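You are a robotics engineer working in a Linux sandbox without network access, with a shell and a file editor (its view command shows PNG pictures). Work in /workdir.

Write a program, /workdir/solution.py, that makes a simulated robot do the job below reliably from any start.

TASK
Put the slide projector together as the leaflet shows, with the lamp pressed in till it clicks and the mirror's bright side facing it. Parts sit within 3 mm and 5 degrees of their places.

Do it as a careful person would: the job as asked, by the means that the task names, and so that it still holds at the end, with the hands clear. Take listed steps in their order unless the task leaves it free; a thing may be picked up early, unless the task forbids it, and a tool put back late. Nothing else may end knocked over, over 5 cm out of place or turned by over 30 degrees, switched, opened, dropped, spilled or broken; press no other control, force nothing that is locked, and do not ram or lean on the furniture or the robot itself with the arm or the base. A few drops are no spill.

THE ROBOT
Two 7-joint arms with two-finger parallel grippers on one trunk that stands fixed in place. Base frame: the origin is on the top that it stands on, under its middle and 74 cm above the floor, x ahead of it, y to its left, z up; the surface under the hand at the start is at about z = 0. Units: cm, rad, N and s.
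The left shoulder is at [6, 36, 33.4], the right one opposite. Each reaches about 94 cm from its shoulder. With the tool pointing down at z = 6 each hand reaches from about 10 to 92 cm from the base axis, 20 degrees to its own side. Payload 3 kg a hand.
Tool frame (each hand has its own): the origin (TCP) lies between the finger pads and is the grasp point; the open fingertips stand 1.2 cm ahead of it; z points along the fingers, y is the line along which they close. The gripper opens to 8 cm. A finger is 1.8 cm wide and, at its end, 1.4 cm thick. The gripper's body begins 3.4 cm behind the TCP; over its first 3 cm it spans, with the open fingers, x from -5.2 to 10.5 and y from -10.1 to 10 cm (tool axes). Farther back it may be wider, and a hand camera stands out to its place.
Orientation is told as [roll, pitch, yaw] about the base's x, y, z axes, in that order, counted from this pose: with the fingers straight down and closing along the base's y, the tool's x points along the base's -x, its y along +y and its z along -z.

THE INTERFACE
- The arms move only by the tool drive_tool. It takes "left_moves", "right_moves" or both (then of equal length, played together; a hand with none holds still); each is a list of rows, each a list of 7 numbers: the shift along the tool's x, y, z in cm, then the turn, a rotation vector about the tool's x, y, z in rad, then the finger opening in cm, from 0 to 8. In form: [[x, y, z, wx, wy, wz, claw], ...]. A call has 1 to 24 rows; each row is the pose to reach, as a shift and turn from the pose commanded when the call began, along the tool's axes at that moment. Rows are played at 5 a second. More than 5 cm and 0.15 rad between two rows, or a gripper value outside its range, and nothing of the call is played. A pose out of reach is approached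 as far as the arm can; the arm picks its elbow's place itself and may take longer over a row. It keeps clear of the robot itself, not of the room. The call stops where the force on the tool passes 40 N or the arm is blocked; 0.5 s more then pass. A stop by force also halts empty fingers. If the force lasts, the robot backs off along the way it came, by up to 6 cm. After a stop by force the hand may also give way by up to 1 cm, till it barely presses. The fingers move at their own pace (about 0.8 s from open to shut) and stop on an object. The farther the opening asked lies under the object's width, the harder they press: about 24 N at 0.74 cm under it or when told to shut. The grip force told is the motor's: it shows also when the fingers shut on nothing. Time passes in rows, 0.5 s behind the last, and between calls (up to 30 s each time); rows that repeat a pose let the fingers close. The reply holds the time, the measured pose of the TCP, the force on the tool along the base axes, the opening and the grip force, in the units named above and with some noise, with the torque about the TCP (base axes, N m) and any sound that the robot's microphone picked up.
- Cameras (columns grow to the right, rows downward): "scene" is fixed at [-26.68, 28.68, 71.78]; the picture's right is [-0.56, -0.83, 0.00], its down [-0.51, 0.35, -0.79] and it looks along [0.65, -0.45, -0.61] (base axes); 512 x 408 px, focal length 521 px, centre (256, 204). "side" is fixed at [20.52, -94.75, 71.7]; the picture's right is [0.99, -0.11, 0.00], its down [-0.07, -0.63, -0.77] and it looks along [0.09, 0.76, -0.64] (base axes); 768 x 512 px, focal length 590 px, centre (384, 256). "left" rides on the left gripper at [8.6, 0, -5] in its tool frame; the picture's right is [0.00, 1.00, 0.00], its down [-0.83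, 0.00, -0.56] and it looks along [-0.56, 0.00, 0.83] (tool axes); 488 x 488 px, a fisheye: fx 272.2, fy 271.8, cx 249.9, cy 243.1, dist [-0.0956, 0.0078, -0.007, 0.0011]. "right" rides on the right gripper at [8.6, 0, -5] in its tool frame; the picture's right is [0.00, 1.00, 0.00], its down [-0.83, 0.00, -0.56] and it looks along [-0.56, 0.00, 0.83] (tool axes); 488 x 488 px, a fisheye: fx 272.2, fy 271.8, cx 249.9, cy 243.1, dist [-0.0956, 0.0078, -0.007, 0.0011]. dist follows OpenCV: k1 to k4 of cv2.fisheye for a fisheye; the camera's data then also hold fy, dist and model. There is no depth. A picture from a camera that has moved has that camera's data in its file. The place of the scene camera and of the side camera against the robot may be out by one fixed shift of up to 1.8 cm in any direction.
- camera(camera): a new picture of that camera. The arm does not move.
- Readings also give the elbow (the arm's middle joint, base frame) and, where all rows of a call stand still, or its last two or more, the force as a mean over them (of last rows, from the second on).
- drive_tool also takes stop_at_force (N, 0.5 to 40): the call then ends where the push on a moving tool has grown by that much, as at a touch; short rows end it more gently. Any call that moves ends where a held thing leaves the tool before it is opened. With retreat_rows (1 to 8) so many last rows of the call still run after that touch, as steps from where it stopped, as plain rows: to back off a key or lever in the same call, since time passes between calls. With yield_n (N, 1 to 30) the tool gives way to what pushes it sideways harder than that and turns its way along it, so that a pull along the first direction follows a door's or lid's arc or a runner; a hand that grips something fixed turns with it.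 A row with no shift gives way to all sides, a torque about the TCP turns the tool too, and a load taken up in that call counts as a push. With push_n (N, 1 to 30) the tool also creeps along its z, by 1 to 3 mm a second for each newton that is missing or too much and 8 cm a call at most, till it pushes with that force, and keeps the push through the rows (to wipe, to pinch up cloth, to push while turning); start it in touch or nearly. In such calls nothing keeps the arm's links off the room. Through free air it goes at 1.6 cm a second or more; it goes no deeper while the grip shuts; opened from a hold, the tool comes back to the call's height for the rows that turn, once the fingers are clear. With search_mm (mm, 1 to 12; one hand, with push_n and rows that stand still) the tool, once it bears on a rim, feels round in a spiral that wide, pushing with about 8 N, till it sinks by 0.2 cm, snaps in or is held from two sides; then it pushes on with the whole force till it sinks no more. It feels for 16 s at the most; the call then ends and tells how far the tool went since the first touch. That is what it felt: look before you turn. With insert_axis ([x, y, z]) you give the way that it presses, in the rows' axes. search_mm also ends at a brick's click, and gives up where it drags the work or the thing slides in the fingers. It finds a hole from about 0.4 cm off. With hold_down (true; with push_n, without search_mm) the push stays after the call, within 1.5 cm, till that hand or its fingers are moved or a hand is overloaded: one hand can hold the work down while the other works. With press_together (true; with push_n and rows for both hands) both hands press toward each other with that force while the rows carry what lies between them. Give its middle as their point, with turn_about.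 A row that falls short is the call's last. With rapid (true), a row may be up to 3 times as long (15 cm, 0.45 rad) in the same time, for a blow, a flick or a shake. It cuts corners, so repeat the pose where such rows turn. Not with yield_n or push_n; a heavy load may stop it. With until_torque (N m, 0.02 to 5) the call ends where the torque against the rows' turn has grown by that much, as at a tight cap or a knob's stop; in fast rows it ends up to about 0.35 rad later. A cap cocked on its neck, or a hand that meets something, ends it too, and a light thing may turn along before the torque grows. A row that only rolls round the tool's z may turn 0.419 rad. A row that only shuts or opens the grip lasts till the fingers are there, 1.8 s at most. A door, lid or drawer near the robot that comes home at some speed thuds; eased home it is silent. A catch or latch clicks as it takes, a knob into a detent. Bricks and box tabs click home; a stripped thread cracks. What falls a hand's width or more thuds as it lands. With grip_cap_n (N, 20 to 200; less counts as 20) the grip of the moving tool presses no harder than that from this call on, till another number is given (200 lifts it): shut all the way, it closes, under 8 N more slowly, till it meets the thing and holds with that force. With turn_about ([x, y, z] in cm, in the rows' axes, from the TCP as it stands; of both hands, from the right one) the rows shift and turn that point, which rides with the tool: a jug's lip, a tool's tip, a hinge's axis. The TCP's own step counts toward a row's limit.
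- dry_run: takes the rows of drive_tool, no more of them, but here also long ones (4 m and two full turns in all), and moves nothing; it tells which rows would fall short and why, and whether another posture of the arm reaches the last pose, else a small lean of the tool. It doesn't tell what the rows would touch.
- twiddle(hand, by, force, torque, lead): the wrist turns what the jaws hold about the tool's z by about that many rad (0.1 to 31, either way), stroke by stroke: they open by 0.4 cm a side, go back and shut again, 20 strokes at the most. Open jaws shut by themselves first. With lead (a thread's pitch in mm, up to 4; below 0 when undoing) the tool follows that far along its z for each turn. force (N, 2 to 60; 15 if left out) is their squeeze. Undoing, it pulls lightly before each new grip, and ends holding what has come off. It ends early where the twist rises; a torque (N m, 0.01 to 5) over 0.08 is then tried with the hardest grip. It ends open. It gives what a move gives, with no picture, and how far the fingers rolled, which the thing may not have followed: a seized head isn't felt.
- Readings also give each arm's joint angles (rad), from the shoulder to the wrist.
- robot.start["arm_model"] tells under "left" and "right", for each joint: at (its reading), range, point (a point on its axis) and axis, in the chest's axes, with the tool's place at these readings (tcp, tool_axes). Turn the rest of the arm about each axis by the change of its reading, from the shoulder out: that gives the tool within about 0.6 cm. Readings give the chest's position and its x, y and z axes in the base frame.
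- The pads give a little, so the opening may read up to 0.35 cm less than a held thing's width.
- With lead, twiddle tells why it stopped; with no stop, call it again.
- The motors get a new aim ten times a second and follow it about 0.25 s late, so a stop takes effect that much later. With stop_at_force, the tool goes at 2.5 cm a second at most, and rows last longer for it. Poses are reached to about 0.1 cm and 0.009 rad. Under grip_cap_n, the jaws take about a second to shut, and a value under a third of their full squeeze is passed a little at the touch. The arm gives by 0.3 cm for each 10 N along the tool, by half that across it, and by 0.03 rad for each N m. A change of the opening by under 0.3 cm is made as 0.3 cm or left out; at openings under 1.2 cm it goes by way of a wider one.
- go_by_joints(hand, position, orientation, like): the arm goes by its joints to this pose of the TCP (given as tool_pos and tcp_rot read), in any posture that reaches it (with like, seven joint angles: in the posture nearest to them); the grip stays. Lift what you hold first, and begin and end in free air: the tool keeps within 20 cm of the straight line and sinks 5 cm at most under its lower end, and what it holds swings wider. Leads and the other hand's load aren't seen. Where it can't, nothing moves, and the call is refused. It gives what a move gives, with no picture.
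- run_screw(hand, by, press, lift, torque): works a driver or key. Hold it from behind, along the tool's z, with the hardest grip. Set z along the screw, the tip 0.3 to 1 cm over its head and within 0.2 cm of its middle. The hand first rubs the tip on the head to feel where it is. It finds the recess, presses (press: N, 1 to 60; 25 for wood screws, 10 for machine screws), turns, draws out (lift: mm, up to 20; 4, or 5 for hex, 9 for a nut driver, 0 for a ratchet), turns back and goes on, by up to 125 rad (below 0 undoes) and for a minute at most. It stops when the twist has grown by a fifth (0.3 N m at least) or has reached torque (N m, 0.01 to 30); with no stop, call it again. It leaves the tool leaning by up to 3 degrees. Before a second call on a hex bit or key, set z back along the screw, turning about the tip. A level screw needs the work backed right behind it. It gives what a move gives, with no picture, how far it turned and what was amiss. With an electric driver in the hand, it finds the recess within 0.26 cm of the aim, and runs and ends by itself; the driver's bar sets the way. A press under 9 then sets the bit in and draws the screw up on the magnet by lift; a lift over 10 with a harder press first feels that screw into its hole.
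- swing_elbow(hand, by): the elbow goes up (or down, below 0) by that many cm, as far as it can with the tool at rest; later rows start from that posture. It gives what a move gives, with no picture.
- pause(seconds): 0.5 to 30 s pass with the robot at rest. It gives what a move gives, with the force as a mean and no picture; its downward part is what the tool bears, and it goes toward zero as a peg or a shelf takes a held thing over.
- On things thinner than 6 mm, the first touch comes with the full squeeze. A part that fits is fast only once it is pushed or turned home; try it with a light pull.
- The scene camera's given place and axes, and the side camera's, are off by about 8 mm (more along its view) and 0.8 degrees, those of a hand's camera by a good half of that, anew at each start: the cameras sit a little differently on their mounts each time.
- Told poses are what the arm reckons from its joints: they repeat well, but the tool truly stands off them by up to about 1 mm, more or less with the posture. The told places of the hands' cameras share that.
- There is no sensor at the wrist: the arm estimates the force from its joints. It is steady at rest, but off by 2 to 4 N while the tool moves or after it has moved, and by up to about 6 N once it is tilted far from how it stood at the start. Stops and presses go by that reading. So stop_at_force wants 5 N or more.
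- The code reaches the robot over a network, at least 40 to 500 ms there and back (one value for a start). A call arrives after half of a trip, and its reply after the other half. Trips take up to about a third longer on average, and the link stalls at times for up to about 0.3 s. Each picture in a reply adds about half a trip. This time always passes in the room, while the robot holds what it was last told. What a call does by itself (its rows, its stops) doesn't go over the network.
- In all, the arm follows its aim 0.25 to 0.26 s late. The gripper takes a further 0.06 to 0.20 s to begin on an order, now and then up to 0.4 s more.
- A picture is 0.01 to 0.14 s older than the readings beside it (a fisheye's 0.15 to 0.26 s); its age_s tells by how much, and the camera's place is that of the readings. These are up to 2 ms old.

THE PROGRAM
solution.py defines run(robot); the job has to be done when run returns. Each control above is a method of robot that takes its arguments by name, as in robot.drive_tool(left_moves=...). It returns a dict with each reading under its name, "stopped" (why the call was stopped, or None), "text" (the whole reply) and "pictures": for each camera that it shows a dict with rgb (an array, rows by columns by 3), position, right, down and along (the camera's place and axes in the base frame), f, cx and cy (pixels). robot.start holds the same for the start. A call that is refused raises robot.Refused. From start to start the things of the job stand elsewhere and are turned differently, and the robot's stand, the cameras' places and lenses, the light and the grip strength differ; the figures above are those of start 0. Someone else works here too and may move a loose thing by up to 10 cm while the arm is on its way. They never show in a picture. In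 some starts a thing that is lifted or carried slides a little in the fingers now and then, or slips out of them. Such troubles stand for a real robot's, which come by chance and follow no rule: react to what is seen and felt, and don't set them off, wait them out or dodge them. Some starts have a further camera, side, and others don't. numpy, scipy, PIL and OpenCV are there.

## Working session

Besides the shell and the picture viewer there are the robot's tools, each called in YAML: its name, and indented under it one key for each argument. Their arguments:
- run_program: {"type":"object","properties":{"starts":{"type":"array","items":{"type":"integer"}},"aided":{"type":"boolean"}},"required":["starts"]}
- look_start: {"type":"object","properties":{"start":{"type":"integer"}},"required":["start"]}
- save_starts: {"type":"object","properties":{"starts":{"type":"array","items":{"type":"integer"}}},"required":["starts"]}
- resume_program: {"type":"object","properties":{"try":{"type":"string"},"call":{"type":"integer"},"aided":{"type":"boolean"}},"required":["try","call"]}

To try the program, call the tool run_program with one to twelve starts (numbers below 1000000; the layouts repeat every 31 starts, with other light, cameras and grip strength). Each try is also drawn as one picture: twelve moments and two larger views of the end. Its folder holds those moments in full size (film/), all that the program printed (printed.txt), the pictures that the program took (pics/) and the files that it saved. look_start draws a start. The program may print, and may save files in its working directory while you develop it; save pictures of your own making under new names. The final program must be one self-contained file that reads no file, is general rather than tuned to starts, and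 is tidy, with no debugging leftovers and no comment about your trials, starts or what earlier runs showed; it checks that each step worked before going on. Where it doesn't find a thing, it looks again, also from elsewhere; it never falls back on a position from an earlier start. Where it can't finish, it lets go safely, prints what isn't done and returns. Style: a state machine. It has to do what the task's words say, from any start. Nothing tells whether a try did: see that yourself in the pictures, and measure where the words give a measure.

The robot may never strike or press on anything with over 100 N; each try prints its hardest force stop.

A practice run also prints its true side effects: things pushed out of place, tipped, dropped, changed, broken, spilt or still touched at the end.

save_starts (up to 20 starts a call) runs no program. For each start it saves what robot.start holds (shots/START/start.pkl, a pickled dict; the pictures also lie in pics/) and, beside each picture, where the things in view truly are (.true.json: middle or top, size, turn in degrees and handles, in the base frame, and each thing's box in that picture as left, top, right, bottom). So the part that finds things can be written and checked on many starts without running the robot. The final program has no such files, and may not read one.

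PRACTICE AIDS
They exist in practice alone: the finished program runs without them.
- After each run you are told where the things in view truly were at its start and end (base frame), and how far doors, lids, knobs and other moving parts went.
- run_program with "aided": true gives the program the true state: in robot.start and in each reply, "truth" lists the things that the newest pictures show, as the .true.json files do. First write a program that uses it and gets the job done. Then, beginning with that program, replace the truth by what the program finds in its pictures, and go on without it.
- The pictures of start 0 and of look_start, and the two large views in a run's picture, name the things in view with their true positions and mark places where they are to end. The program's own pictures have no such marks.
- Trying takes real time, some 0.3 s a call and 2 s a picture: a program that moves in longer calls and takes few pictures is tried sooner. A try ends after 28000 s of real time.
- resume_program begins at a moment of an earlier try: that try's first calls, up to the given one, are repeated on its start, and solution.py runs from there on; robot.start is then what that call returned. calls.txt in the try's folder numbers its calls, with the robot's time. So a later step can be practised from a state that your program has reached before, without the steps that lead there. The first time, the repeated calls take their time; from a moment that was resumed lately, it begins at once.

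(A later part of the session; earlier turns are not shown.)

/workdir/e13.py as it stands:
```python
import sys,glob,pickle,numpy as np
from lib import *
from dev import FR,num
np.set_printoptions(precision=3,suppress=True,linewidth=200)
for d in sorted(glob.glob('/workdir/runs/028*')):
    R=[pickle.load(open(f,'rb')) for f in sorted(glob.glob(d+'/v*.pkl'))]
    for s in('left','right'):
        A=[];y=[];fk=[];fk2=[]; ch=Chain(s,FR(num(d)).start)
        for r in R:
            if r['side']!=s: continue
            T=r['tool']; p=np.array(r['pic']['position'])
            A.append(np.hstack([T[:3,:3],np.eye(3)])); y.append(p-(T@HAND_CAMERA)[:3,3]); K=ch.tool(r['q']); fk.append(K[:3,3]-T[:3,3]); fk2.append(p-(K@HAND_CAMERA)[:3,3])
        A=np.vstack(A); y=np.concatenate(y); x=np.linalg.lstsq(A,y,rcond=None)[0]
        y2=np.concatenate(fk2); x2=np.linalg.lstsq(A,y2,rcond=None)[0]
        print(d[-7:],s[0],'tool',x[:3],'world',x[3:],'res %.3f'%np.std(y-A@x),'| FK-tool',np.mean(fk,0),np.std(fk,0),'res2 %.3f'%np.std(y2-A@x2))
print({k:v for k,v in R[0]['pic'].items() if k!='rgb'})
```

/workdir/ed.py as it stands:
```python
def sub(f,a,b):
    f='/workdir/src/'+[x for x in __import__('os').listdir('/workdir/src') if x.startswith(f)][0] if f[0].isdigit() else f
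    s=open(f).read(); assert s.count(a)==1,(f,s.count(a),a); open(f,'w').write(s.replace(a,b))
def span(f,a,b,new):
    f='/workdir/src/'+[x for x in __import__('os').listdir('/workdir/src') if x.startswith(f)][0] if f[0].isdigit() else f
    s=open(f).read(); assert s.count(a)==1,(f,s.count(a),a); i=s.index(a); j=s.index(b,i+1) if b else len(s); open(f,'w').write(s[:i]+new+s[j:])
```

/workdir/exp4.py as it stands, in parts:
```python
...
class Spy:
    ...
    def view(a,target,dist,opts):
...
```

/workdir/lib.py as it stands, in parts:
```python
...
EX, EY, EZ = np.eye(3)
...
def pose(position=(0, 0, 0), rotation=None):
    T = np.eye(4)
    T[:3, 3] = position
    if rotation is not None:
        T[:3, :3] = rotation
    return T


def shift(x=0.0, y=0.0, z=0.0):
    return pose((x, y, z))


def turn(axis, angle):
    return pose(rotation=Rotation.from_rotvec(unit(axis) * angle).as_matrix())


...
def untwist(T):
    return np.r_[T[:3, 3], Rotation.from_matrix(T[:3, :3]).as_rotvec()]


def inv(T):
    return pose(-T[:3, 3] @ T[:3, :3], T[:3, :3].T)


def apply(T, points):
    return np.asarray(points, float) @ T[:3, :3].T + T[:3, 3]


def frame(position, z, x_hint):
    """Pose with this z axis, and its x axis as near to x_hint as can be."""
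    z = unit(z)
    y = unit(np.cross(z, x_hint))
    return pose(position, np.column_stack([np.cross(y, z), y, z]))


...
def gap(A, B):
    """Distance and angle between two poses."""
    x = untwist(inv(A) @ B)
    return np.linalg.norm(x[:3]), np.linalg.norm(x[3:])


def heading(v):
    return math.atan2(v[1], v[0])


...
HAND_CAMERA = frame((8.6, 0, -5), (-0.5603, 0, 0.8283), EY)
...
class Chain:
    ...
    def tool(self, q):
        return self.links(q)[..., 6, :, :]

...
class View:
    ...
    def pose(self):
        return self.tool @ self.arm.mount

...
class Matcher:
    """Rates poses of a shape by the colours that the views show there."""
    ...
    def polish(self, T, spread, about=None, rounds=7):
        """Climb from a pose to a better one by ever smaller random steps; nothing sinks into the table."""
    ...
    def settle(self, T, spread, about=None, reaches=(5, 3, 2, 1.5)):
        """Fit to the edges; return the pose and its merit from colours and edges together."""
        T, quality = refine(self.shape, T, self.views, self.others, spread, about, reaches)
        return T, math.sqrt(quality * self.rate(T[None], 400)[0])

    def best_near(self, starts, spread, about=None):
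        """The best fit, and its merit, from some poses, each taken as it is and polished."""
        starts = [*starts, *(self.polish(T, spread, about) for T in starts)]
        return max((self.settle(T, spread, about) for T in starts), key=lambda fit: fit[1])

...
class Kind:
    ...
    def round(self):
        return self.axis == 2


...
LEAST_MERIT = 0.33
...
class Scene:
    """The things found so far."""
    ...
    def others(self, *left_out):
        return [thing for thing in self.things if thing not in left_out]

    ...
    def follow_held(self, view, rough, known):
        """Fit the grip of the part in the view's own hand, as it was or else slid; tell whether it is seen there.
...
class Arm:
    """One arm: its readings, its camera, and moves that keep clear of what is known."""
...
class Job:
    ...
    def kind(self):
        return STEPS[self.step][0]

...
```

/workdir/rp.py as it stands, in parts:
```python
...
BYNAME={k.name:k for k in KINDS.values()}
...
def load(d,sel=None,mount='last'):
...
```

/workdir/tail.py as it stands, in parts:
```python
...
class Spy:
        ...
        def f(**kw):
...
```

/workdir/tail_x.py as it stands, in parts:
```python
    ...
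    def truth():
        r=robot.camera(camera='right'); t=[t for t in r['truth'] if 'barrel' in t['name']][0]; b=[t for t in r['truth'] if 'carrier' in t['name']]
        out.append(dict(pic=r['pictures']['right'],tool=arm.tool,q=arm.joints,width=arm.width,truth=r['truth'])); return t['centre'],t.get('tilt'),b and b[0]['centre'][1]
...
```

```bash
cd /workdir; cat > e15.py <<'E'
# in-hand fits against truth.  usage: e15.py part variant runs...
from rp import *
import re,importlib
CEN={'lens barrel':(0,0,.055),'lamp':(0,0,0),'hood':(0,0,1.15)}
TN={'lens barrel':'lens barrel','lamp':'projector lamp','hood':'lamp hood','mirror':'lamp mirror','condenser':'condenser lens','heat filter':'heat filter','slide carrier':'slide carrier'}
def cases(runs,part):
    for d in sorted(sum([glob.glob('/workdir/runs/%s*'%r) for r in runs],[])):
        if not os.path.exists(d+'/cal.pkl'): continue
        fs=sorted(glob.glob(d+'/v*.pkl')); R=[pickle.load(open(f,'rb')) for f in fs]
        sel=[n for n,r in enumerate(R) if r['held'] and re.match(part,r['held']) and r['width']>.2]
        if not sel: continue
        A,V=load(d,sel); 
        for v in V:
            r=v.r; looks=0
            while R[v.n-looks]['held']: looks+=1
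            k=BYNAME[r['held']]; P=v.tool@r['grip']; th=min([t for t in v.things if t.kind is k],key=lambda t:gap(t.pose,P)[0]); th.pose=P
            a=v.arm; a.tool,a.held,a.grip,a.width=v.tool,th,r['grip'],r['width']; sc=Scene(); sc.things=v.things
            ts=[t for t in r['truth'] or [] if t['name']==TN[k.name]]
            if not ts: continue
            t=min(ts,key=lambda t:np.linalg.norm(t['centre']-P[:3,3]))
            if np.linalg.norm(t['centre']-v.tool[:3,3])>7: continue
            yield d,v,sc,th,t,looks
def err(th,t):
    k=th.kind; e=apply(th.pose,CEN.get(k.name,(0,0,.5)))-t['centre']
    if k.round:
        ax=th.pose[:3,2]; tilt=abs(math.degrees(math.asin(ax[2]))); dy=(math.degrees(heading(ax))-t['yaw']+90)%180-90
        if tilt>60: dy=0
        return e,min(abs(tilt-t['tilt']),abs(90-tilt-t['tilt'])),dy
    return e,math.degrees(math.acos(min(1,th.pose[2,2])))-t['tilt'],0
if __name__=='__main__':
    import variants
    part=sys.argv[1]; vs=sys.argv[2].split(','); res={x:[] for x in vs}; tm={x:0 for x in vs}
    for d,v,sc,th,t,looks in cases(sys.argv[3:],part):
        P,g=th.pose,v.arm.grip; rough=abs(g[1,2])>.1 and th.kind.round; s=''; bad=False
        for x in vs:
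            th.pose,v.arm.grip=P,g; t0=time.time(); ok=getattr(variants,x)(sc,v,rough,False); tm[x]+=time.time()-t0; e,dt,dy=err(th,t)
            res[x].append([*e,e@th.pose[:3,2],dt,dy,ok]); s+=' | %d %s %.0f %.0f'%(ok,e.round(2),dt,dy); bad|=np.linalg.norm(e)>.25 or abs(dt)>4 or abs(dy)>3
        if bad: print(d[-11:],v.n,v.tag,th.kind.name[:6],looks,'R'*bool(rough),s,flush=True)
    for x in vs:
        R=np.array(res[x]); n=np.linalg.norm(R[:,:3],axis=1); good=n<.25
        print(x,len(R),'bad',(~good).sum(),'ang bad',((np.abs(R[:,4])>4)|(np.abs(R[:,5])>3)).sum(),'mean',R[good].mean(0).round(2),'std',R[good].std(0).round(3),'%.1fs'%(tm[x]/len(R)))
E
cat > variants.py <<'E'
from lib import *
def cur(sc,v,rough,known): return sc.follow_held(v,rough,known)
def wide(self,view,rough,known,reaches=(14,9,5,3,2,1.5)):
    arm, part = view.arm, view.arm.held
    matcher = Matcher(part.kind.shape, [view], self.others(part))
    spread = np.array([0.6, 0.1, 0.6, 0.1, 0.25, 0.3] if rough else [0.6, 0.04, 0.6, 0.015, 0.15, 0.015])
    starts=[part.pose, shift(z=-1.2) @ part.pose]
    starts+=[matcher.polish(T,spread,arm.tool) for T in starts]
    starts+=[arm.tool @ turn(EY, angle) @ arm.grip for angle in (-.25,.25)]
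    T, merit = max((matcher.settle(T,spread,arm.tool,reaches) for T in starts),key=lambda f:f[1])
    if merit < 1.3 * LEAST_MERIT:
        swung = matcher.best_near([shift(z=-drop) @ arm.tool @ turn(EY, angle) @ arm.grip
                                   for drop in (0, 2) for angle in (-1, -0.5, 0.5, 1)], spread, arm.tool)
        if swung[1] > max(LEAST_MERIT, 1.15 * merit):
            T, merit = swung
    firm = matcher.settle(part.pose, [0.1, 0.04, 0.1, 0.008, 0.015, 0.008], arm.tool)
    if firm[1] > 0.9 * merit - 0.02:
        T, merit = part.pose if known else firm[0], firm[1]
    if merit < 0.5 * LEAST_MERIT:
        return False
    if part.kind.round:
        T = frame(T[:3, 3], T[:3, 2], part.pose[:3, 0])
    part.pose, arm.grip = T, inv(arm.tool) @ T
    return True
E
OMP_NUM_THREADS=1 python e15.py lens cur,wide 028 > o0.txt & OMP_NUM_THREADS=1 python e15.py lens cur,wide 027 026 > o1.txt; wait; cat o0.txt o1.txt | sed 's/  */ /g'
```

```text
028_start24 43 checkgrip lens b 2 | 1 [ 0.04 -0.13 -0.01] 14 0 | 1 [ 0.04 -0.13 -0.01] 14 0
028_start24 44 feel lens b 3 | 1 [ 0.11 -0.04 0.07] 15 -0 | 1 [ 0.11 -0.04 0.07] 15 -0
028_start26 50 checkgrip lens b 2 | 1 [ 0.13 -0.03 -0.01] 29 -0 | 1 [ 0.13 -0.03 -0.01] 29 -0
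028_start26 51 feel lens b 3 | 1 [0.1 0.04 0.03] 30 0 | 1 [0.1 0.04 0.03] 30 0
028_start27 69 checkgrip lens b 1 | 1 [0.06 0. 0.09] 41 0 | 1 [0.07 0.01 0.12] 41 0
028_start27 73 checkgrip lens b 1 | 1 [ 0.45 0.72 -1.22] 15 -4 | 1 [ 0.45 0.72 -1.22] 15 -4
028_start27 84 checkgrip lens b 2 | 1 [0.15 0.05 0.05] 29 -0 | 1 [0.15 0.05 0.05] 29 -0
028_start27 85 feel lens b 3 | 1 [0.13 0.07 0.04] 29 -0 | 1 [0.13 0.07 0.04] 29 -0
028_start27 86 checkgrip lens b 4 | 1 [ 0.07 0.04 -0.01] 29 -0 | 1 [ 0.07 0.04 -0.01] 29 -0
028_start27 87 feel lens b 5 | 1 [0.11 0.04 0.03] 28 1 | 1 [0.11 0.04 0.03] 28 1
028_start27 88 checkgrip lens b 6 | 1 [ 0.07 -0.04 0.06] 28 1 | 1 [ 0.07 -0.04 0.06] 28 1
028_start27 89 checkgrip lens b 7 | 1 [ 0.05 -0.15 0.18] 15 0 | 1 [ 0.05 -0.15 0.18] 15 0
028_start27 90 feel lens b 8 | 1 [ 0.26 -0.06 0.31] 15 0 | 1 [ 0.26 -0.06 0.31] 15 0
028_start27 94 checkgrip lens b 1 | 1 [ 0.14 -0.07 0.12] 15 1 | 1 [ 0.14 -0.07 0.12] 15 1
028_start27 95 feel lens b 2 | 1 [ 0.26 -0.68 -0.87] 10 -1 | 1 [ 0.2 -0.07 0.38] 1 -3
028_start27 96 checkgrip lens b 3 | 1 [ 0.23 -0.23 0.25] 12 -1 | 1 [ 0.08 -0.06 0.09] 6 -1
028_start27 97 feel lens b 4 | 1 [ 0.26 -0.18 0.21] 14 0 | 1 [ 0.13 -0.02 0.02] 10 -0
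028_start27 98 checkgrip lens b 5 | 1 [ 0.24 -0.16 0.22] 14 0 | 1 [0.12 0.04 0.07] 10 -0
028_start27 99 feel lens b 6 | 1 [ 0.18 -0.14 -0.18] 21 2 | 1 [0.17 0.02 0.15] 5 -1
028_start27 100 checkgrip lens b 7 | 1 [0.08 0.03 0.04] 5 -1 | 1 [0.04 0.02 0.02] 6 -1
028_start27 101 feel lens b 8 | 1 [ 0.18 -0.05 -0.22] 21 2 | 1 [0.15 0.03 0.07] 5 -1
028_start27 102 checkgrip lens b 9 | 1 [0.13 0.04 0.05] 5 -1 | 1 [0.11 0.02 0.03] 5 0
028_start27 103 feel lens b 10 | 1 [ 0.17 -0.06 -0.2 ] 21 3 | 1 [ 0.15 -0.04 0.07] 4 -0
028_start27 104 checkgrip lens b 11 | 1 [0.11 0.05 0.05] 4 -1 | 1 [0.05 0.02 0.03] 4 -0
028_start27 112 checkgrip lens b 2 | 1 [0.16 0.05 0.06] 28 -0 | 1 [0.16 0.05 0.06] 28 -0
028_start27 113 feel lens b 3 | 1 [0.2 0.04 0.02] 30 -1 | 1 [0.2 0.04 0.02] 30 -1
028_start27 114 checkgrip lens b 4 | 1 [ 0.16 -0.05 0.05] 30 -0 | 1 [ 0.16 -0.05 0.05] 30 -0
028_start27 115 feel lens b 5 | 1 [0.11 0.02 0.01] 30 -1 | 1 [0.07 0.02 0.05] 29 -0
028_start27 116 checkgrip lens b 6 | 1 [0.1 0.04 0.03] 28 -1 | 1 [0.1 0.04 0.03] 28 -1
028_start27 117 feel lens b 7 | 1 [ 0.1 -0. 0.05] 29 0 | 1 [ 0.1 -0. 0.05] 29 0
028_start28 47 checkgrip lens b 2 | 1 [-0.15 0.05 0.17] 43 1 | 1 [-0.15 0.05 0.17] 43 1
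028_start28 48 feel lens b 3 | 1 [ 0.02 -0.07 0.12] 44 -0 | 1 [ 0.02 -0.07 0.12] 44 -0
028_start51 46 checkgrip lens b 2 | 1 [0.06 0.08 0.06] 15 -1 | 1 [0.06 0.08 0.06] 15 -1
028_start51 47 feel lens b 3 | 1 [ 0.03 0.19 -0.14] 14 1 | 1 [ 0.03 0.19 -0.14] 14 1
028_start51 48 checkgrip lens b 4 | 1 [-0.02 0.13 -0.07] 15 1 | 1 [-0.02 0.13 -0.07] 15 1
028_start51 49 feel lens b 5 | 1 [-0.02 0.18 -0.15] 14 1 | 1 [ 0.11 0.1 -0.06] 15 -1
028_start51 50 checkgrip lens b 6 | 1 [-0.03 0.21 -0.1 ] 14 1 | 1 [-0.03 0.21 -0.1 ] 14 1
028_start51 51 feel lens b 7 | 1 [-0.14 0.27 -0.28] 15 3 | 1 [0.01 0.07 0.06] 6 -1
028_start51 55 checkgrip lens b 1 | 1 [-0.09 0.27 -0.31] 15 3 | 1 [-0.01 0.07 0.01] 6 -0
028_start51 56 feel lens b 2 | 1 [-0.15 0.22 -0.35] 15 4 | 1 [0.08 0.01 0.02] 6 -1
028_start51 57 checkgrip lens b 3 | 1 [ 0.03 0.05 -0. ] 5 -0 | 1 [0.03 0.05 0. ] 5 -0
028_start51 58 feel lens b 4 | 1 [-0.28 0.29 -0.54] 17 7 | 1 [0.01 0.04 0.02] 4 0
028_start51 59 checkgrip lens b 5 | 1 [ 0.02 0.06 -0.07] 5 0 | 1 [ 0.02 0.07 -0.06] 5 0
028_start51 60 feel lens b 6 | 1 [-0.47 0.33 -0.87] 21 9 | 1 [-0.47 0.33 -0.87] 21 9
028_start51 61 checkgrip lens b 7 | 1 [-1.02 -0.04 -1.75] 1 21 | 1 [-0.83 -0.07 -1.58] 2 22
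028_start51 62 checkgrip lens b 8 | 1 [-0.86 0.58 -1.56] 34 19 | 1 [-0.86 0.58 -1.56] 34 19
028_start51 63 feel lens b 9 | 1 [-0.79 0.73 -1.52] 35 19 | 1 [-0.79 0.73 -1.52] 35 19
028_start53 44 checkgrip lens b 2 | 1 [0.18 0.1 0.06] 29 -1 | 1 [0.18 0.1 0.06] 29 -1
028_start53 45 feel lens b 3 | 1 [0.13 0. 0.02] 30 -0 | 1 [0.13 0. 0.02] 30 -0
028_start53 46 checkgrip lens b 4 | 1 [0.08 0.08 0.14] 30 -0 | 1 [0.08 0.08 0.14] 30 -0
028_start53 47 feel lens b 5 | 1 [ 0.17 -0.01 0.05] 30 -0 | 1 [ 0.17 -0.01 0.05] 30 -0
028_start53 48 checkgrip lens b 6 | 1 [0.12 0.03 0.05] 30 -0 | 1 [0.12 0.03 0.05] 30 -0
028_start53 49 feel lens b 7 | 1 [-0.14 0.11 -0.34] 32 6 | 1 [ 0.13 -0.02 0. ] 21 -1
028_start53 50 checkgrip lens b 8 | 1 [0.08 0. 0.06] 21 -1 | 1 [0.08 0. 0.06] 21 -1
028_start53 54 checkgrip lens b 2 | 1 [0.1 0.08 0.06] 29 0 | 1 [0.1 0.08 0.06] 29 0
028_start53 55 feel lens b 3 | 1 [ 0.08 -0.05 0.08] 29 0 | 1 [ 0.08 -0.05 0.08] 29 0
028_start53 56 checkgrip lens b 4 | 1 [ 0.15 -0.05 0.03] 29 -0 | 1 [ 0.15 -0.05 0.03] 29 -0
028_start53 57 feel lens b 5 | 1 [-0.08 -0.01 -0.17] 30 2 | 1 [ 0.08 -0.01 -0. ] 26 -1
028_start53 58 checkgrip lens b 6 | 1 [-0.02 -0.16 -0.04] 26 -1 | 1 [0.03 0.02 0.05] 26 -1
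028_start53 59 feel lens b 7 | 1 [-0.11 0. -0.14] 30 3 | 1 [ 0.15 -0.01 0.14] 22 -3
028_start53 66 checkgrip lens b 2 | 1 [0.18 0.11 0.06] 28 0 | 1 [0.18 0.11 0.06] 28 0
028_start53 67 feel lens b 3 | 1 [0.07 0. 0.08] 28 0 | 1 [0.07 0. 0.08] 28 0
cur 84 bad 18 ang bad 62 mean [ 0.06 0.02 0.03 -0.01 16.2 -0.01 1. ] std [ 0.08 0.075 0.071 0.075 13.817 0.76 0. ] 0.8s
wide 84 bad 7 ang bad 61 mean [ 0.07 0.02 0.05 -0.02 14.84 -0.23 1. ] std [ 0.073 0.064 0.058 0.064 13.091 0.694 0. ] 0.9s
026_start11 40 checkgrip lens b 2 | 1 [0.16 0.14 0.17] 43 -0 | 1 [0.16 0.14 0.17] 43 -0
026_start13 44 checkgrip lens b 2 | 1 [-0.07 0. 0.12] 15 -0 | 1 [-0.07 0. 0.12] 15 -0
026_start13 46 checkgrip lens b 1 | 1 [-0.03 -0. 0.06] 21 0 | 1 [-0.03 -0. 0.06] 21 0
026_start13 47 checkgrip lens b 2 | 1 [-0.02 -0.01 0.11] 5 -1 | 1 [-0.02 -0.01 0.11] 5 -1
026_start16 52 checkgrip lens b 1 | 1 [-0.01 -0.13 -0.25] 4 2 | 1 [-0.01 -0.13 -0.25] 4 2
026_start16 53 checkgrip lens b 2 | 1 [-0.02 0.09 0.08] 10 0 | 1 [-0.02 0.09 0.08] 10 0
026_start19 44 checkgrip lens b 2 | 1 [ 0.03 0.06 -0.01] 15 0 | 1 [ 0.03 0.06 -0.01] 15 0
/026_start6 43 checkgrip lens b 2 | 1 [ 0.09 -0.01 0.02] 14 0 | 1 [ 0.09 -0.01 0.02] 14 0
027_start12 47 checkgrip lens b 2 | 1 [0.15 0.01 0.13] 30 -0 | 1 [0.15 0.01 0.13] 30 -0
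027_start12 48 feel lens b 3 | 1 [-0. -0.1 0.02] 29 0 | 1 [-0. -0.1 0.02] 29 0
027_start15 52 checkgrip lens b 1 | 1 [ 0.24 0.06 -0.16] 0 -1 | 1 [ 0.24 0.06 -0.16] 0 -1
027_start15 56 checkgrip lens b 2 | 1 [ 0.02 -0.08 0.1 ] 29 -0 | 1 [ 0.02 -0.08 0.1 ] 29 -0
027_start15 57 feel lens b 3 | 1 [0.03 0.01 0.08] 30 0 | 1 [0.03 0.01 0.08] 30 0
027_start15 58 checkgrip lens b 4 | 1 [-0.08 -0.04 0.12] 30 0 | 1 [-0.08 -0.04 0.12] 30 0
027_start15 59 feel lens b 5 | 1 [-0.1 -0.04 0.09] 30 0 | 1 [-0.1 -0.04 0.09] 30 0
027_start17 46 checkgrip lens b 2 | 1 [0.08 0.06 0.11] 30 -0 | 1 [0.08 0.06 0.11] 30 -0
027_start17 47 feel lens b 3 | 1 [0.08 0.1 0.13] 30 0 | 1 [0.08 0.1 0.13] 30 0
027_start18 43 checkgrip lens b 1 | 1 [0.05 0.02 0.15] 1 3 | 1 [-0.17 -0.17 -0.9 ] 20 5
027_start18 49 checkgrip lens b 1 | 1 [ 0.02 -0.08 0.12] 18 -0 | 1 [ 0.02 -0.08 0.12] 18 -0
027_start18 50 checkgrip lens b 2 | 1 [ 0. -0.02 0.12] 18 -0 | 1 [ 0. -0.02 0.12] 18 -0
027_start18 51 feel lens b 3 | 1 [0.02 0.01 0.12] 17 0 | 1 [0.02 0.01 0.12] 17 0
027_start20 97 checkgrip lens b 2 | 1 [ 0.01 0.06 -0.07] 14 1 | 1 [ 0.01 0.06 -0.07] 14 1
027_start20 98 feel lens b 3 | 1 [0.11 0.07 0.03] 13 0 | 1 [0.11 0.07 0.03] 13 0
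027_start21 45 checkgrip lens b 2 | 1 [ 0.08 -0.03 0.04] 23 -0 | 1 [ 0.08 -0.03 0.04] 23 -0
027_start21 49 checkgrip lens b 2 | 1 [ 0.02 -0.07 -0.08] 29 -0 | 1 [ 0.02 -0.07 -0.08] 29 -0
027_start21 50 feel lens b 3 | 1 [ 0.08 -0.03 -0.02] 30 0 | 1 [ 0.08 -0.03 -0.02] 30 0
027_start22 44 checkgrip lens b 1 | 1 [-0.03 0.18 -0.01] 9 -0 | 1 [-0.03 0.18 -0.01] 9 -0
027_start22 45 checkgrip lens b 2 | 1 [-0.03 -0.07 -0.01] 24 0 | 1 [-0.03 -0.07 -0.01] 24 0
027_start22 46 feel lens b 3 | 1 [ 0.07 -0.06 0.05] 24 0 | 1 [ 0.07 -0.06 0.05] 24 0
027_start22 47 checkgrip lens b 4 | 1 [-0.05 -0.05 0.03] 25 1 | 1 [-0.05 -0.05 0.03] 25 1
027_start22 48 feel lens b 5 | 1 [0.02 0.01 0.04] 25 0 | 1 [0.02 0.01 0.04] 25 0
027_start22 49 checkgrip lens b 6 | 1 [0.04 0.03 0.05] 25 0 | 1 [0.04 0.03 0.05] 25 0
027_start22 50 feel lens b 7 | 1 [0.01 0.04 0.03] 25 1 | 1 [ 0.06 -0.03 0.07] 25 -0
027_start22 54 checkgrip lens b 1 | 1 [0.01 0.04 0.07] 24 0 | 1 [0.01 0.04 0.07] 24 0
027_start22 55 feel lens b 2 | 1 [-0.15 0.09 -0.08] 26 3 | 1 [-0.15 0.09 -0.08] 26 3
027_start22 56 checkgrip lens b 3 | 1 [-0.04 0.19 -0.1 ] 26 2 | 1 [-0.04 0.19 -0.1 ] 26 2
027_start22 57 feel lens b 4 | 1 [0.06 0.07 0.01] 25 0 | 1 [0.06 0.07 0.01] 25 0
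027_start22 58 checkgrip lens b 5 | 1 [ 0.06 -0.03 0.11] 25 0 | 1 [ 0.06 -0.03 0.11] 25 0
027_start22 59 feel lens b 6 | 1 [-0.04 0.1 0.01] 24 1 | 1 [0.01 0.05 0.05] 25 -1
cur 67 bad 3 ang bad 37 mean [ 0.01 0. 0.06 -0.02 12.57 0.2 1. ] std [ 0.057 0.071 0.066 0.068 11.969 0.719 0. ] 0.8s
wide 67 bad 4 ang bad 37 mean [ 0.01 0. 0.06 -0.02 12.75 0.09 1. ] std [ 0.059 0.07 0.063 0.067 11.995 0.597 0. ] 0.9s
```

```bash
cd /workdir; python - <<'E'
from ed import *
sub('/workdir/e15.py',"bad|=np.linalg.norm(e)>.25 or abs(dt)>4 or abs(dy)>3","bad|=np.linalg.norm(e)>.33 or abs(dy)>3")
sub('/workdir/e15.py',"return e,min(abs(tilt-t['tilt']),abs(90-tilt-t['tilt'])),dy","return e,0,dy")
sub('/workdir/e15.py',"s+=' | %d %s %.0f %.0f'%(ok,e.round(2),dt,dy)","s+=' | %s%.2f %.0f %.0f %s'%('' if ok else 'NO ',np.linalg.norm(e),dt,dy,variants.INFO.pop() if variants.INFO else '')")
sub('/workdir/e15.py',"good=n<.25","good=n<.3")
E
cat >> variants.py <<'E'
INFO=[]
def one(self,view,rough,known,reaches=(14,9,5,3,2,1.5),pen=0.12):
    arm, part = view.arm, view.arm.held
    matcher = Matcher(part.kind.shape, [view], self.others(part))
    spread = np.array([0.6, 0.1, 0.6, 0.1, 0.25, 0.3] if rough else [0.6, 0.04, 0.6, 0.015, 0.15, 0.015])
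    starts=[shift(z=-drop) @ arm.tool @ turn(EY, angle) @ arm.grip for drop,angle in ((0,0),(1.2,0),(0,.25),(0,-.25),(0,.5),(0,-.5),(0,1),(0,-1),(2,.5),(2,-.5),(2,1),(2,-1))]
    starts+=[matcher.polish(T,spread,arm.tool) for T in starts]
    fits=[matcher.settle(T,spread,arm.tool,reaches) for T in starts]
    T, merit = max(fits,key=lambda f:f[1]*(1-pen*min(1,gap(f[0],part.pose)[0]/2)))
    firm = matcher.settle(part.pose, [0.1, 0.04, 0.1, 0.008, 0.015, 0.008], arm.tool,reaches[1:])
    INFO.append('m %.2f f %.2f'%(merit,firm[1]))
    if firm[1] > 0.9 * merit - 0.02:
        T, merit = part.pose if known else firm[0], firm[1]
    if merit < 0.5 * LEAST_MERIT:
        return False
    if part.kind.round:
        T = frame(T[:3, 3], T[:3, 2], part.pose[:3, 0])
    part.pose, arm.grip = T, inv(arm.tool) @ T
    return True
E
OMP_NUM_THREADS=1 python e15.py "lens|lamp" cur,one 028 027 026 > o0.txt & OMP_NUM_THREADS=1 python e15.py "mirr|cond|heat|slide|hood" cur,one 028 021 > o1.txt; wait; cat o0.txt o1.txt | sed 's/  */ /g'
```

```text
026_start11 11 checkgrip lamp 1 | 0.14 0 -90 | 0.14 0 -90 m 0.64 f 0.62
026_start13 11 checkgrip lamp 1 | 0.12 0 75 | 0.12 0 75 m 0.57 f 0.55
026_start13 12 checkgrip lamp 2 | 0.24 0 66 | 0.24 0 66 m 0.56 f 0.56
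026_start13 14 checkgrip lamp 1 | 0.09 0 90 | 0.09 0 90 m 0.61 f 0.60
026_start16 11 checkgrip lamp 1 | 0.15 0 90 | 0.15 0 90 m 0.56 f 0.52
026_start16 12 checkgrip lamp 2 | 0.13 0 -90 | 0.13 0 -90 m 0.57 f 0.56
026_start16 14 checkgrip lamp 1 | 0.07 0 89 | 0.08 0 89 m 0.67 f 0.65
026_start19 11 checkgrip lamp 1 R | 0.04 0 -88 | 0.04 0 -88 m 0.44 f 0.38
026_start19 12 checkgrip lamp 2 R | 0.08 0 -26 | 0.08 0 -26 m 0.48 f 0.45
026_start19 14 checkgrip lamp 1 | 0.06 0 90 | 0.06 0 90 m 0.64 f 0.62
/026_start6 11 checkgrip lamp 1 | 0.19 0 89 | 0.19 0 89 m 0.47 f 0.43
/026_start6 12 checkgrip lamp 2 | 0.27 0 -90 | 0.27 0 -90 m 0.48 f 0.46
/026_start6 14 checkgrip lamp 1 | 0.11 0 89 | 0.11 0 89 m 0.64 f 0.61
/026_start8 11 checkgrip lamp 1 | 0.08 0 -90 | 0.08 0 -90 m 0.55 f 0.53
/026_start8 12 checkgrip lamp 2 | 0.07 0 -89 | 0.07 0 -89 m 0.55 f 0.54
/026_start8 14 checkgrip lamp 1 | 0.10 0 90 | 0.10 0 90 m 0.66 f 0.65
027_start12 11 checkgrip lamp 1 | 0.19 0 51 | 0.19 0 51 m 0.52 f 0.49
027_start12 12 checkgrip lamp 2 | 0.13 0 -82 | 0.12 0 -82 m 0.51 f 0.51
027_start12 14 checkgrip lamp 1 | 0.12 0 90 | 0.12 0 90 m 0.62 f 0.61
027_start15 11 checkgrip lamp 1 R | 0.12 0 90 | 0.17 0 90 m 0.54 f 0.21
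027_start15 12 checkgrip lamp 2 | 0.17 0 84 | 0.16 0 84 m 0.58 f 0.51
027_start15 14 checkgrip lamp 1 | 0.12 0 -90 | 0.12 0 -90 m 0.63 f 0.63
027_start17 11 checkgrip lamp 1 | 0.11 0 -90 | 0.11 0 -90 m 0.57 f 0.57
027_start17 12 checkgrip lamp 2 | 0.16 0 -78 | 0.16 0 -78 m 0.54 f 0.49
027_start17 16 checkgrip lamp 1 | 0.11 0 90 | 0.11 0 90 m 0.65 f 0.63
027_start18 12 checkgrip lamp 2 R | 0.09 0 -69 | 0.09 0 -69 m 0.43 f 0.39
027_start18 14 checkgrip lamp 1 | 0.11 0 -90 | 0.11 0 -90 m 0.64 f 0.62
027_start18 43 checkgrip lens b 1 | 0.16 0 3 | 1.58 0 5 m 0.35 f 0.21
027_start20 11 checkgrip lamp 1 | 0.25 0 89 | 0.25 0 89 m 0.66 f 0.65
027_start21 13 checkgrip lamp 1 R | 0.25 0 -90 | 0.16 0 89 m 0.51 f 0.46
027_start21 14 checkgrip lamp 2 R | 0.21 0 89 | 0.21 0 89 m 0.50 f 0.48
027_start21 16 checkgrip lamp 1 | 0.09 0 -90 | 0.09 0 -90 m 0.64 f 0.62
027_start22 11 checkgrip lamp 1 | 0.14 0 -89 | 0.14 0 -89 m 0.63 f 0.61
027_start23 11 checkgrip lamp 1 R | 0.02 0 -50 | 0.02 0 -50 m 0.43 f 0.38
027_start23 12 checkgrip lamp 2 R | 0.10 0 22 | 0.09 0 22 m 0.55 f 0.51
027_start23 14 checkgrip lamp 1 | 0.10 0 90 | 0.10 0 90 m 0.66 f 0.65
028_start24 11 checkgrip lamp 1 R | 0.12 0 -59 | 0.12 0 -59 m 0.46 f 0.43
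028_start24 12 checkgrip lamp 2 R | 0.11 0 49 | 0.11 0 49 m 0.50 f 0.45
028_start24 14 checkgrip lamp 1 | 0.14 0 -90 | 0.14 0 -90 m 0.59 f 0.57
028_start25 11 checkgrip lamp 1 | 0.15 0 -90 | 0.15 0 -90 m 0.66 f 0.64
028_start26 11 checkgrip lamp 1 | 0.11 0 -89 | 0.11 0 -89 m 0.60 f 0.59
028_start26 12 checkgrip lamp 2 | 0.15 0 -86 | 0.15 0 -86 m 0.52 f 0.51
028_start26 14 checkgrip lamp 1 | 0.11 0 89 | 0.10 0 89 m 0.62 f 0.61
028_start27 11 checkgrip lamp 1 R | 0.19 0 -88 | 0.25 0 -88 m 0.57 f 0.22
028_start27 12 checkgrip lamp 2 | 0.35 0 85 | 0.35 0 85 m 0.57 f 0.57
028_start27 14 checkgrip lamp 1 | 0.07 0 90 | 0.07 0 90 m 0.62 f 0.61
028_start27 18 checkgrip lamp 1 | 0.07 0 90 | 0.05 0 90 m 0.64 f 0.63
028_start27 28 checkgrip lamp 1 | 0.06 0 -90 | 0.06 0 -90 m 0.61 f 0.60
028_start27 73 checkgrip lens b 1 | 1.49 0 -4 | 1.49 0 -5 m 0.36 f 0.25
028_start27 90 feel lens b 8 | 0.41 0 0 | 0.14 0 -0 m 0.35 f 0.27
028_start27 95 feel lens b 2 | 1.14 0 -1 | 0.47 0 -1 m 0.31 f 0.21
028_start27 96 checkgrip lens b 3 | 0.41 0 -1 | 0.13 0 -1 m 0.38 f 0.30
028_start27 97 feel lens b 4 | 0.38 0 0 | 0.13 0 -0 m 0.36 f 0.28
028_start27 98 checkgrip lens b 5 | 0.36 0 0 | 0.13 0 -0 m 0.38 f 0.29
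028_start28 11 checkgrip lamp 1 R | 0.16 0 27 | 0.16 0 27 m 0.45 f 0.40
028_start28 12 checkgrip lamp 2 R | 0.19 0 -56 | 0.19 0 -56 m 0.49 f 0.46
028_start28 16 checkgrip lamp 1 | 0.21 0 -89 | 0.21 0 -89 m 0.53 f 0.51
028_start29 11 checkgrip lamp 1 | 0.17 0 -75 | 0.17 0 -75 m 0.52 f 0.51
028_start29 12 checkgrip lamp 2 | 0.11 0 87 | 0.11 0 87 m 0.53 f 0.52
028_start29 14 checkgrip lamp 1 | 0.11 0 -85 | 0.13 0 -85 m 0.65 f 0.57
028_start51 11 checkgrip lamp 1 | 0.11 0 88 | 0.11 0 88 m 0.60 f 0.56
028_start51 51 feel lens b 7 | 0.41 0 3 | 0.09 0 -1 m 0.29 f 0.23
028_start51 55 checkgrip lens b 1 | 0.42 0 3 | 0.07 0 -0 m 0.34 f 0.27
028_start51 56 feel lens b 2 | 0.43 0 4 | 0.08 0 -1 m 0.29 f 0.23
028_start51 58 feel lens b 4 | 0.67 0 7 | 0.05 0 0 m 0.27 f 0.19
028_start51 60 feel lens b 6 | 1.04 0 9 | 0.07 0 -0 m 0.25 f 0.17
028_start51 61 checkgrip lens b 7 | 2.02 0 21 | 0.05 0 0 m 0.31 f 0.20
028_start51 62 checkgrip lens b 8 | 1.87 0 19 | 0.14 0 -1 m 0.26 f 0.21
028_start51 63 feel lens b 9 | 1.87 0 19 | 5.43 0 55 m 0.25 f 0.19
028_start53 11 checkgrip lamp 1 | 0.06 0 90 | 0.06 0 90 m 0.61 f 0.62
028_start53 49 feel lens b 7 | 0.38 0 6 | 0.13 0 -1 m 0.35 f 0.26
cur 240 bad 16 ang bad 66 mean [ 0.03 0.01 0.04 -0. 0. -0.83 1. ] std [ 0.076 0.073 0.078 0.074 0. 40.425 0. ] 0.6s
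one 240 bad 5 ang bad 58 mean [ 0.04 0. 0.05 -0.01 0. -0.2 1. ] std [ 0.072 0.062 0.062 0.063 0. 39.469 0. ] 1.3s
021_start10 24 checkgrip mirror 1 | 0.33 1 0 | 0.33 1 0 m 0.71 f 0.71
021_start10 25 checkgrip mirror 2 | 0.39 1 0 | 0.39 1 0 m 0.69 f 0.60
021_start10 33 checkgrip conden 1 | 0.36 1 0 | 0.37 -2 0 m 0.60 f 0.44
021_start10 45 checkgrip conden 1 | 0.34 0 0 | 0.34 0 0 m 0.60 f 0.23
021_start10 53 checkgrip hood 1 | 0.05 1 0 | 0.70 1 0 m 0.38 f 0.28
021_start10 54 checkgrip hood 2 | 1.49 23 0 | 0.63 0 0 m 0.52 f 0.31
021_start10 56 checkgrip hood 1 | 0.15 0 0 | 0.35 0 0 m 0.40 f 0.39
021_start10 58 feel hood 3 | 0.32 1 0 | 0.34 1 0 m 0.41 f 0.41
021_start10 62 checkgrip hood 1 | 0.35 1 0 | 0.37 0 0 m 0.41 f 0.42
021_start10 65 checkgrip slide 1 | 0.37 1 0 | 0.40 1 0 m 0.69 f 0.69
021_start10 66 checkgrip slide 2 | 0.36 1 0 | 0.38 0 0 m 0.70 f 0.53
021_start30 24 checkgrip mirror 1 | 0.72 2 0 | 0.72 2 0 m 0.62 f 0.53
021_start30 25 checkgrip mirror 2 | 0.48 0 0 | 0.48 0 0 m 0.67 f 0.58
021_start30 28 checkgrip conden 1 | 0.79 3 0 | 0.72 2 0 m 0.52 f 0.34
021_start30 29 checkgrip conden 2 | 0.63 1 0 | 0.63 1 0 m 0.55 f 0.46
021_start30 33 checkgrip conden 1 | 0.68 -1 0 | 0.68 -1 0 m 0.57 f 0.48
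021_start30 36 checkgrip conden 1 | 0.66 2 0 | 0.68 2 0 m 0.54 f 0.42
021_start30 37 checkgrip conden 2 | 0.73 1 0 | 0.74 1 0 m 0.57 f 0.47
021_start30 40 checkgrip heat f 1 | 0.98 1 0 | 0.98 1 0 m 0.78 f 0.45
021_start30 41 checkgrip heat f 2 | 0.95 1 0 | 0.95 1 0 m 0.77 f 0.49
021_start30 44 checkgrip hood 1 | 0.92 0 0 | 0.95 0 0 m 0.43 f 0.25
021_start30 45 checkgrip hood 2 | 0.96 0 0 | 0.95 0 0 m 0.43 f 0.25
021_start30 49 checkgrip hood 1 | 0.89 0 0 | 0.93 -0 0 m 0.47 f 0.26
021_start30 52 checkgrip slide 1 | 0.62 1 0 | 0.60 0 0 m 0.67 f 0.63
021_start30 53 checkgrip slide 2 | 0.52 1 0 | 0.53 0 0 m 0.65 f 0.61
cur 137 bad 27 ang bad 1 mean [0. 0. 0.03 0.03 0.88 0. 1. ] std [0.059 0.081 0.05 0.05 0.708 0. 0. ] 0.3s
one 137 bad 29 ang bad 0 mean [0.01 0. 0.03 0.03 0.83 0. 1. ] std [0.06 0.084 0.052 0.052 0.622 0. 0. ] 1.1s
```

```bash
cd /workdir; sed -i 's#runs/028\*#runs/021*#' e13.py; OMP_NUM_THREADS=1 python e13.py | head -4; python - <<'E'
import pickle,glob
from lib import *
np.set_printoptions(precision=3,suppress=True,linewidth=200)
for d in sorted(glob.glob('/workdir/runs/021*')):
    c=pickle.load(open(d+'/cal.pkl','rb')); R=[pickle.load(open(f,'rb')) for f in sorted(glob.glob(d+'/v*.pkl'))]
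    for s in('left','right'): print(d[-7:],s,untwist(inv(HAND_CAMERA)@c[s]),untwist([r for r in R if r['side']==s][-1]['mount']),c['bed'+s][:2,3])
M=[]
for n in range(40):
    st=pickle.load(open(f'shots/{n}/start.pkl','rb'))
    class R: start=st
    M.append([untwist(inv(HAND_CAMERA)@Arm(R,s).told_mount) for s in('left','right')])
print(np.abs(M).max(0))
E
```

```text
start10 l tool [ 0.009 -0.001 -0.031] world [-0.027  0.022  0.095] res 0.015 | FK-tool [-0.002 -0.002  0.013] [0.05  0.032 0.043] res2 0.041
start10 r tool [ 0.017 -0.002 -0.036] world [ 0.149  0.061 -0.012] res 0.016 | FK-tool [ 0.003 -0.008  0.009] [0.035 0.036 0.035] res2 0.031
start30 l tool [ 0.014  0.002 -0.028] world [0.035 0.002 0.096] res 0.017 | FK-tool [ 0.028 -0.001 -0.003] [0.044 0.03  0.037] res2 0.033
start30 r tool [-0.011 -0.001 -0.011] world [-0.087 -0.133 -0.029] res 0.015 | FK-tool [0.032 0.002 0.   ] [0.024 0.037 0.036] res2 0.029
start10 left [-0.034 -0.093  0.48  -0.003  0.001 -0.   ] [-0.046  0.225  0.517 -0.003 -0.001  0.002] [ 36.5   -29.598]
start10 right [0.143 0.041 0.102 0.    0.002 0.002] [ 0.143 -0.011 -0.688 -0.001 -0.003  0.003] [ 36.343 -29.093]
start30 left [-0.463 -0.164 -0.224 -0.001 -0.001 -0.002] [-0.501  0.065  0.552  0.005 -0.    -0.001] [ 36.24 -24.64]
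start30 right [ 0.004  0.21  -0.225 -0.004  0.001  0.002] [ 0.083  0.348 -1.248 -0.005 -0.004  0.007] [ 36.001 -23.321]
[[0.054 0.113 0.152 0.004 0.003 0.003]
 [0.173 0.556 0.323 0.005 0.002 0.002]]
```

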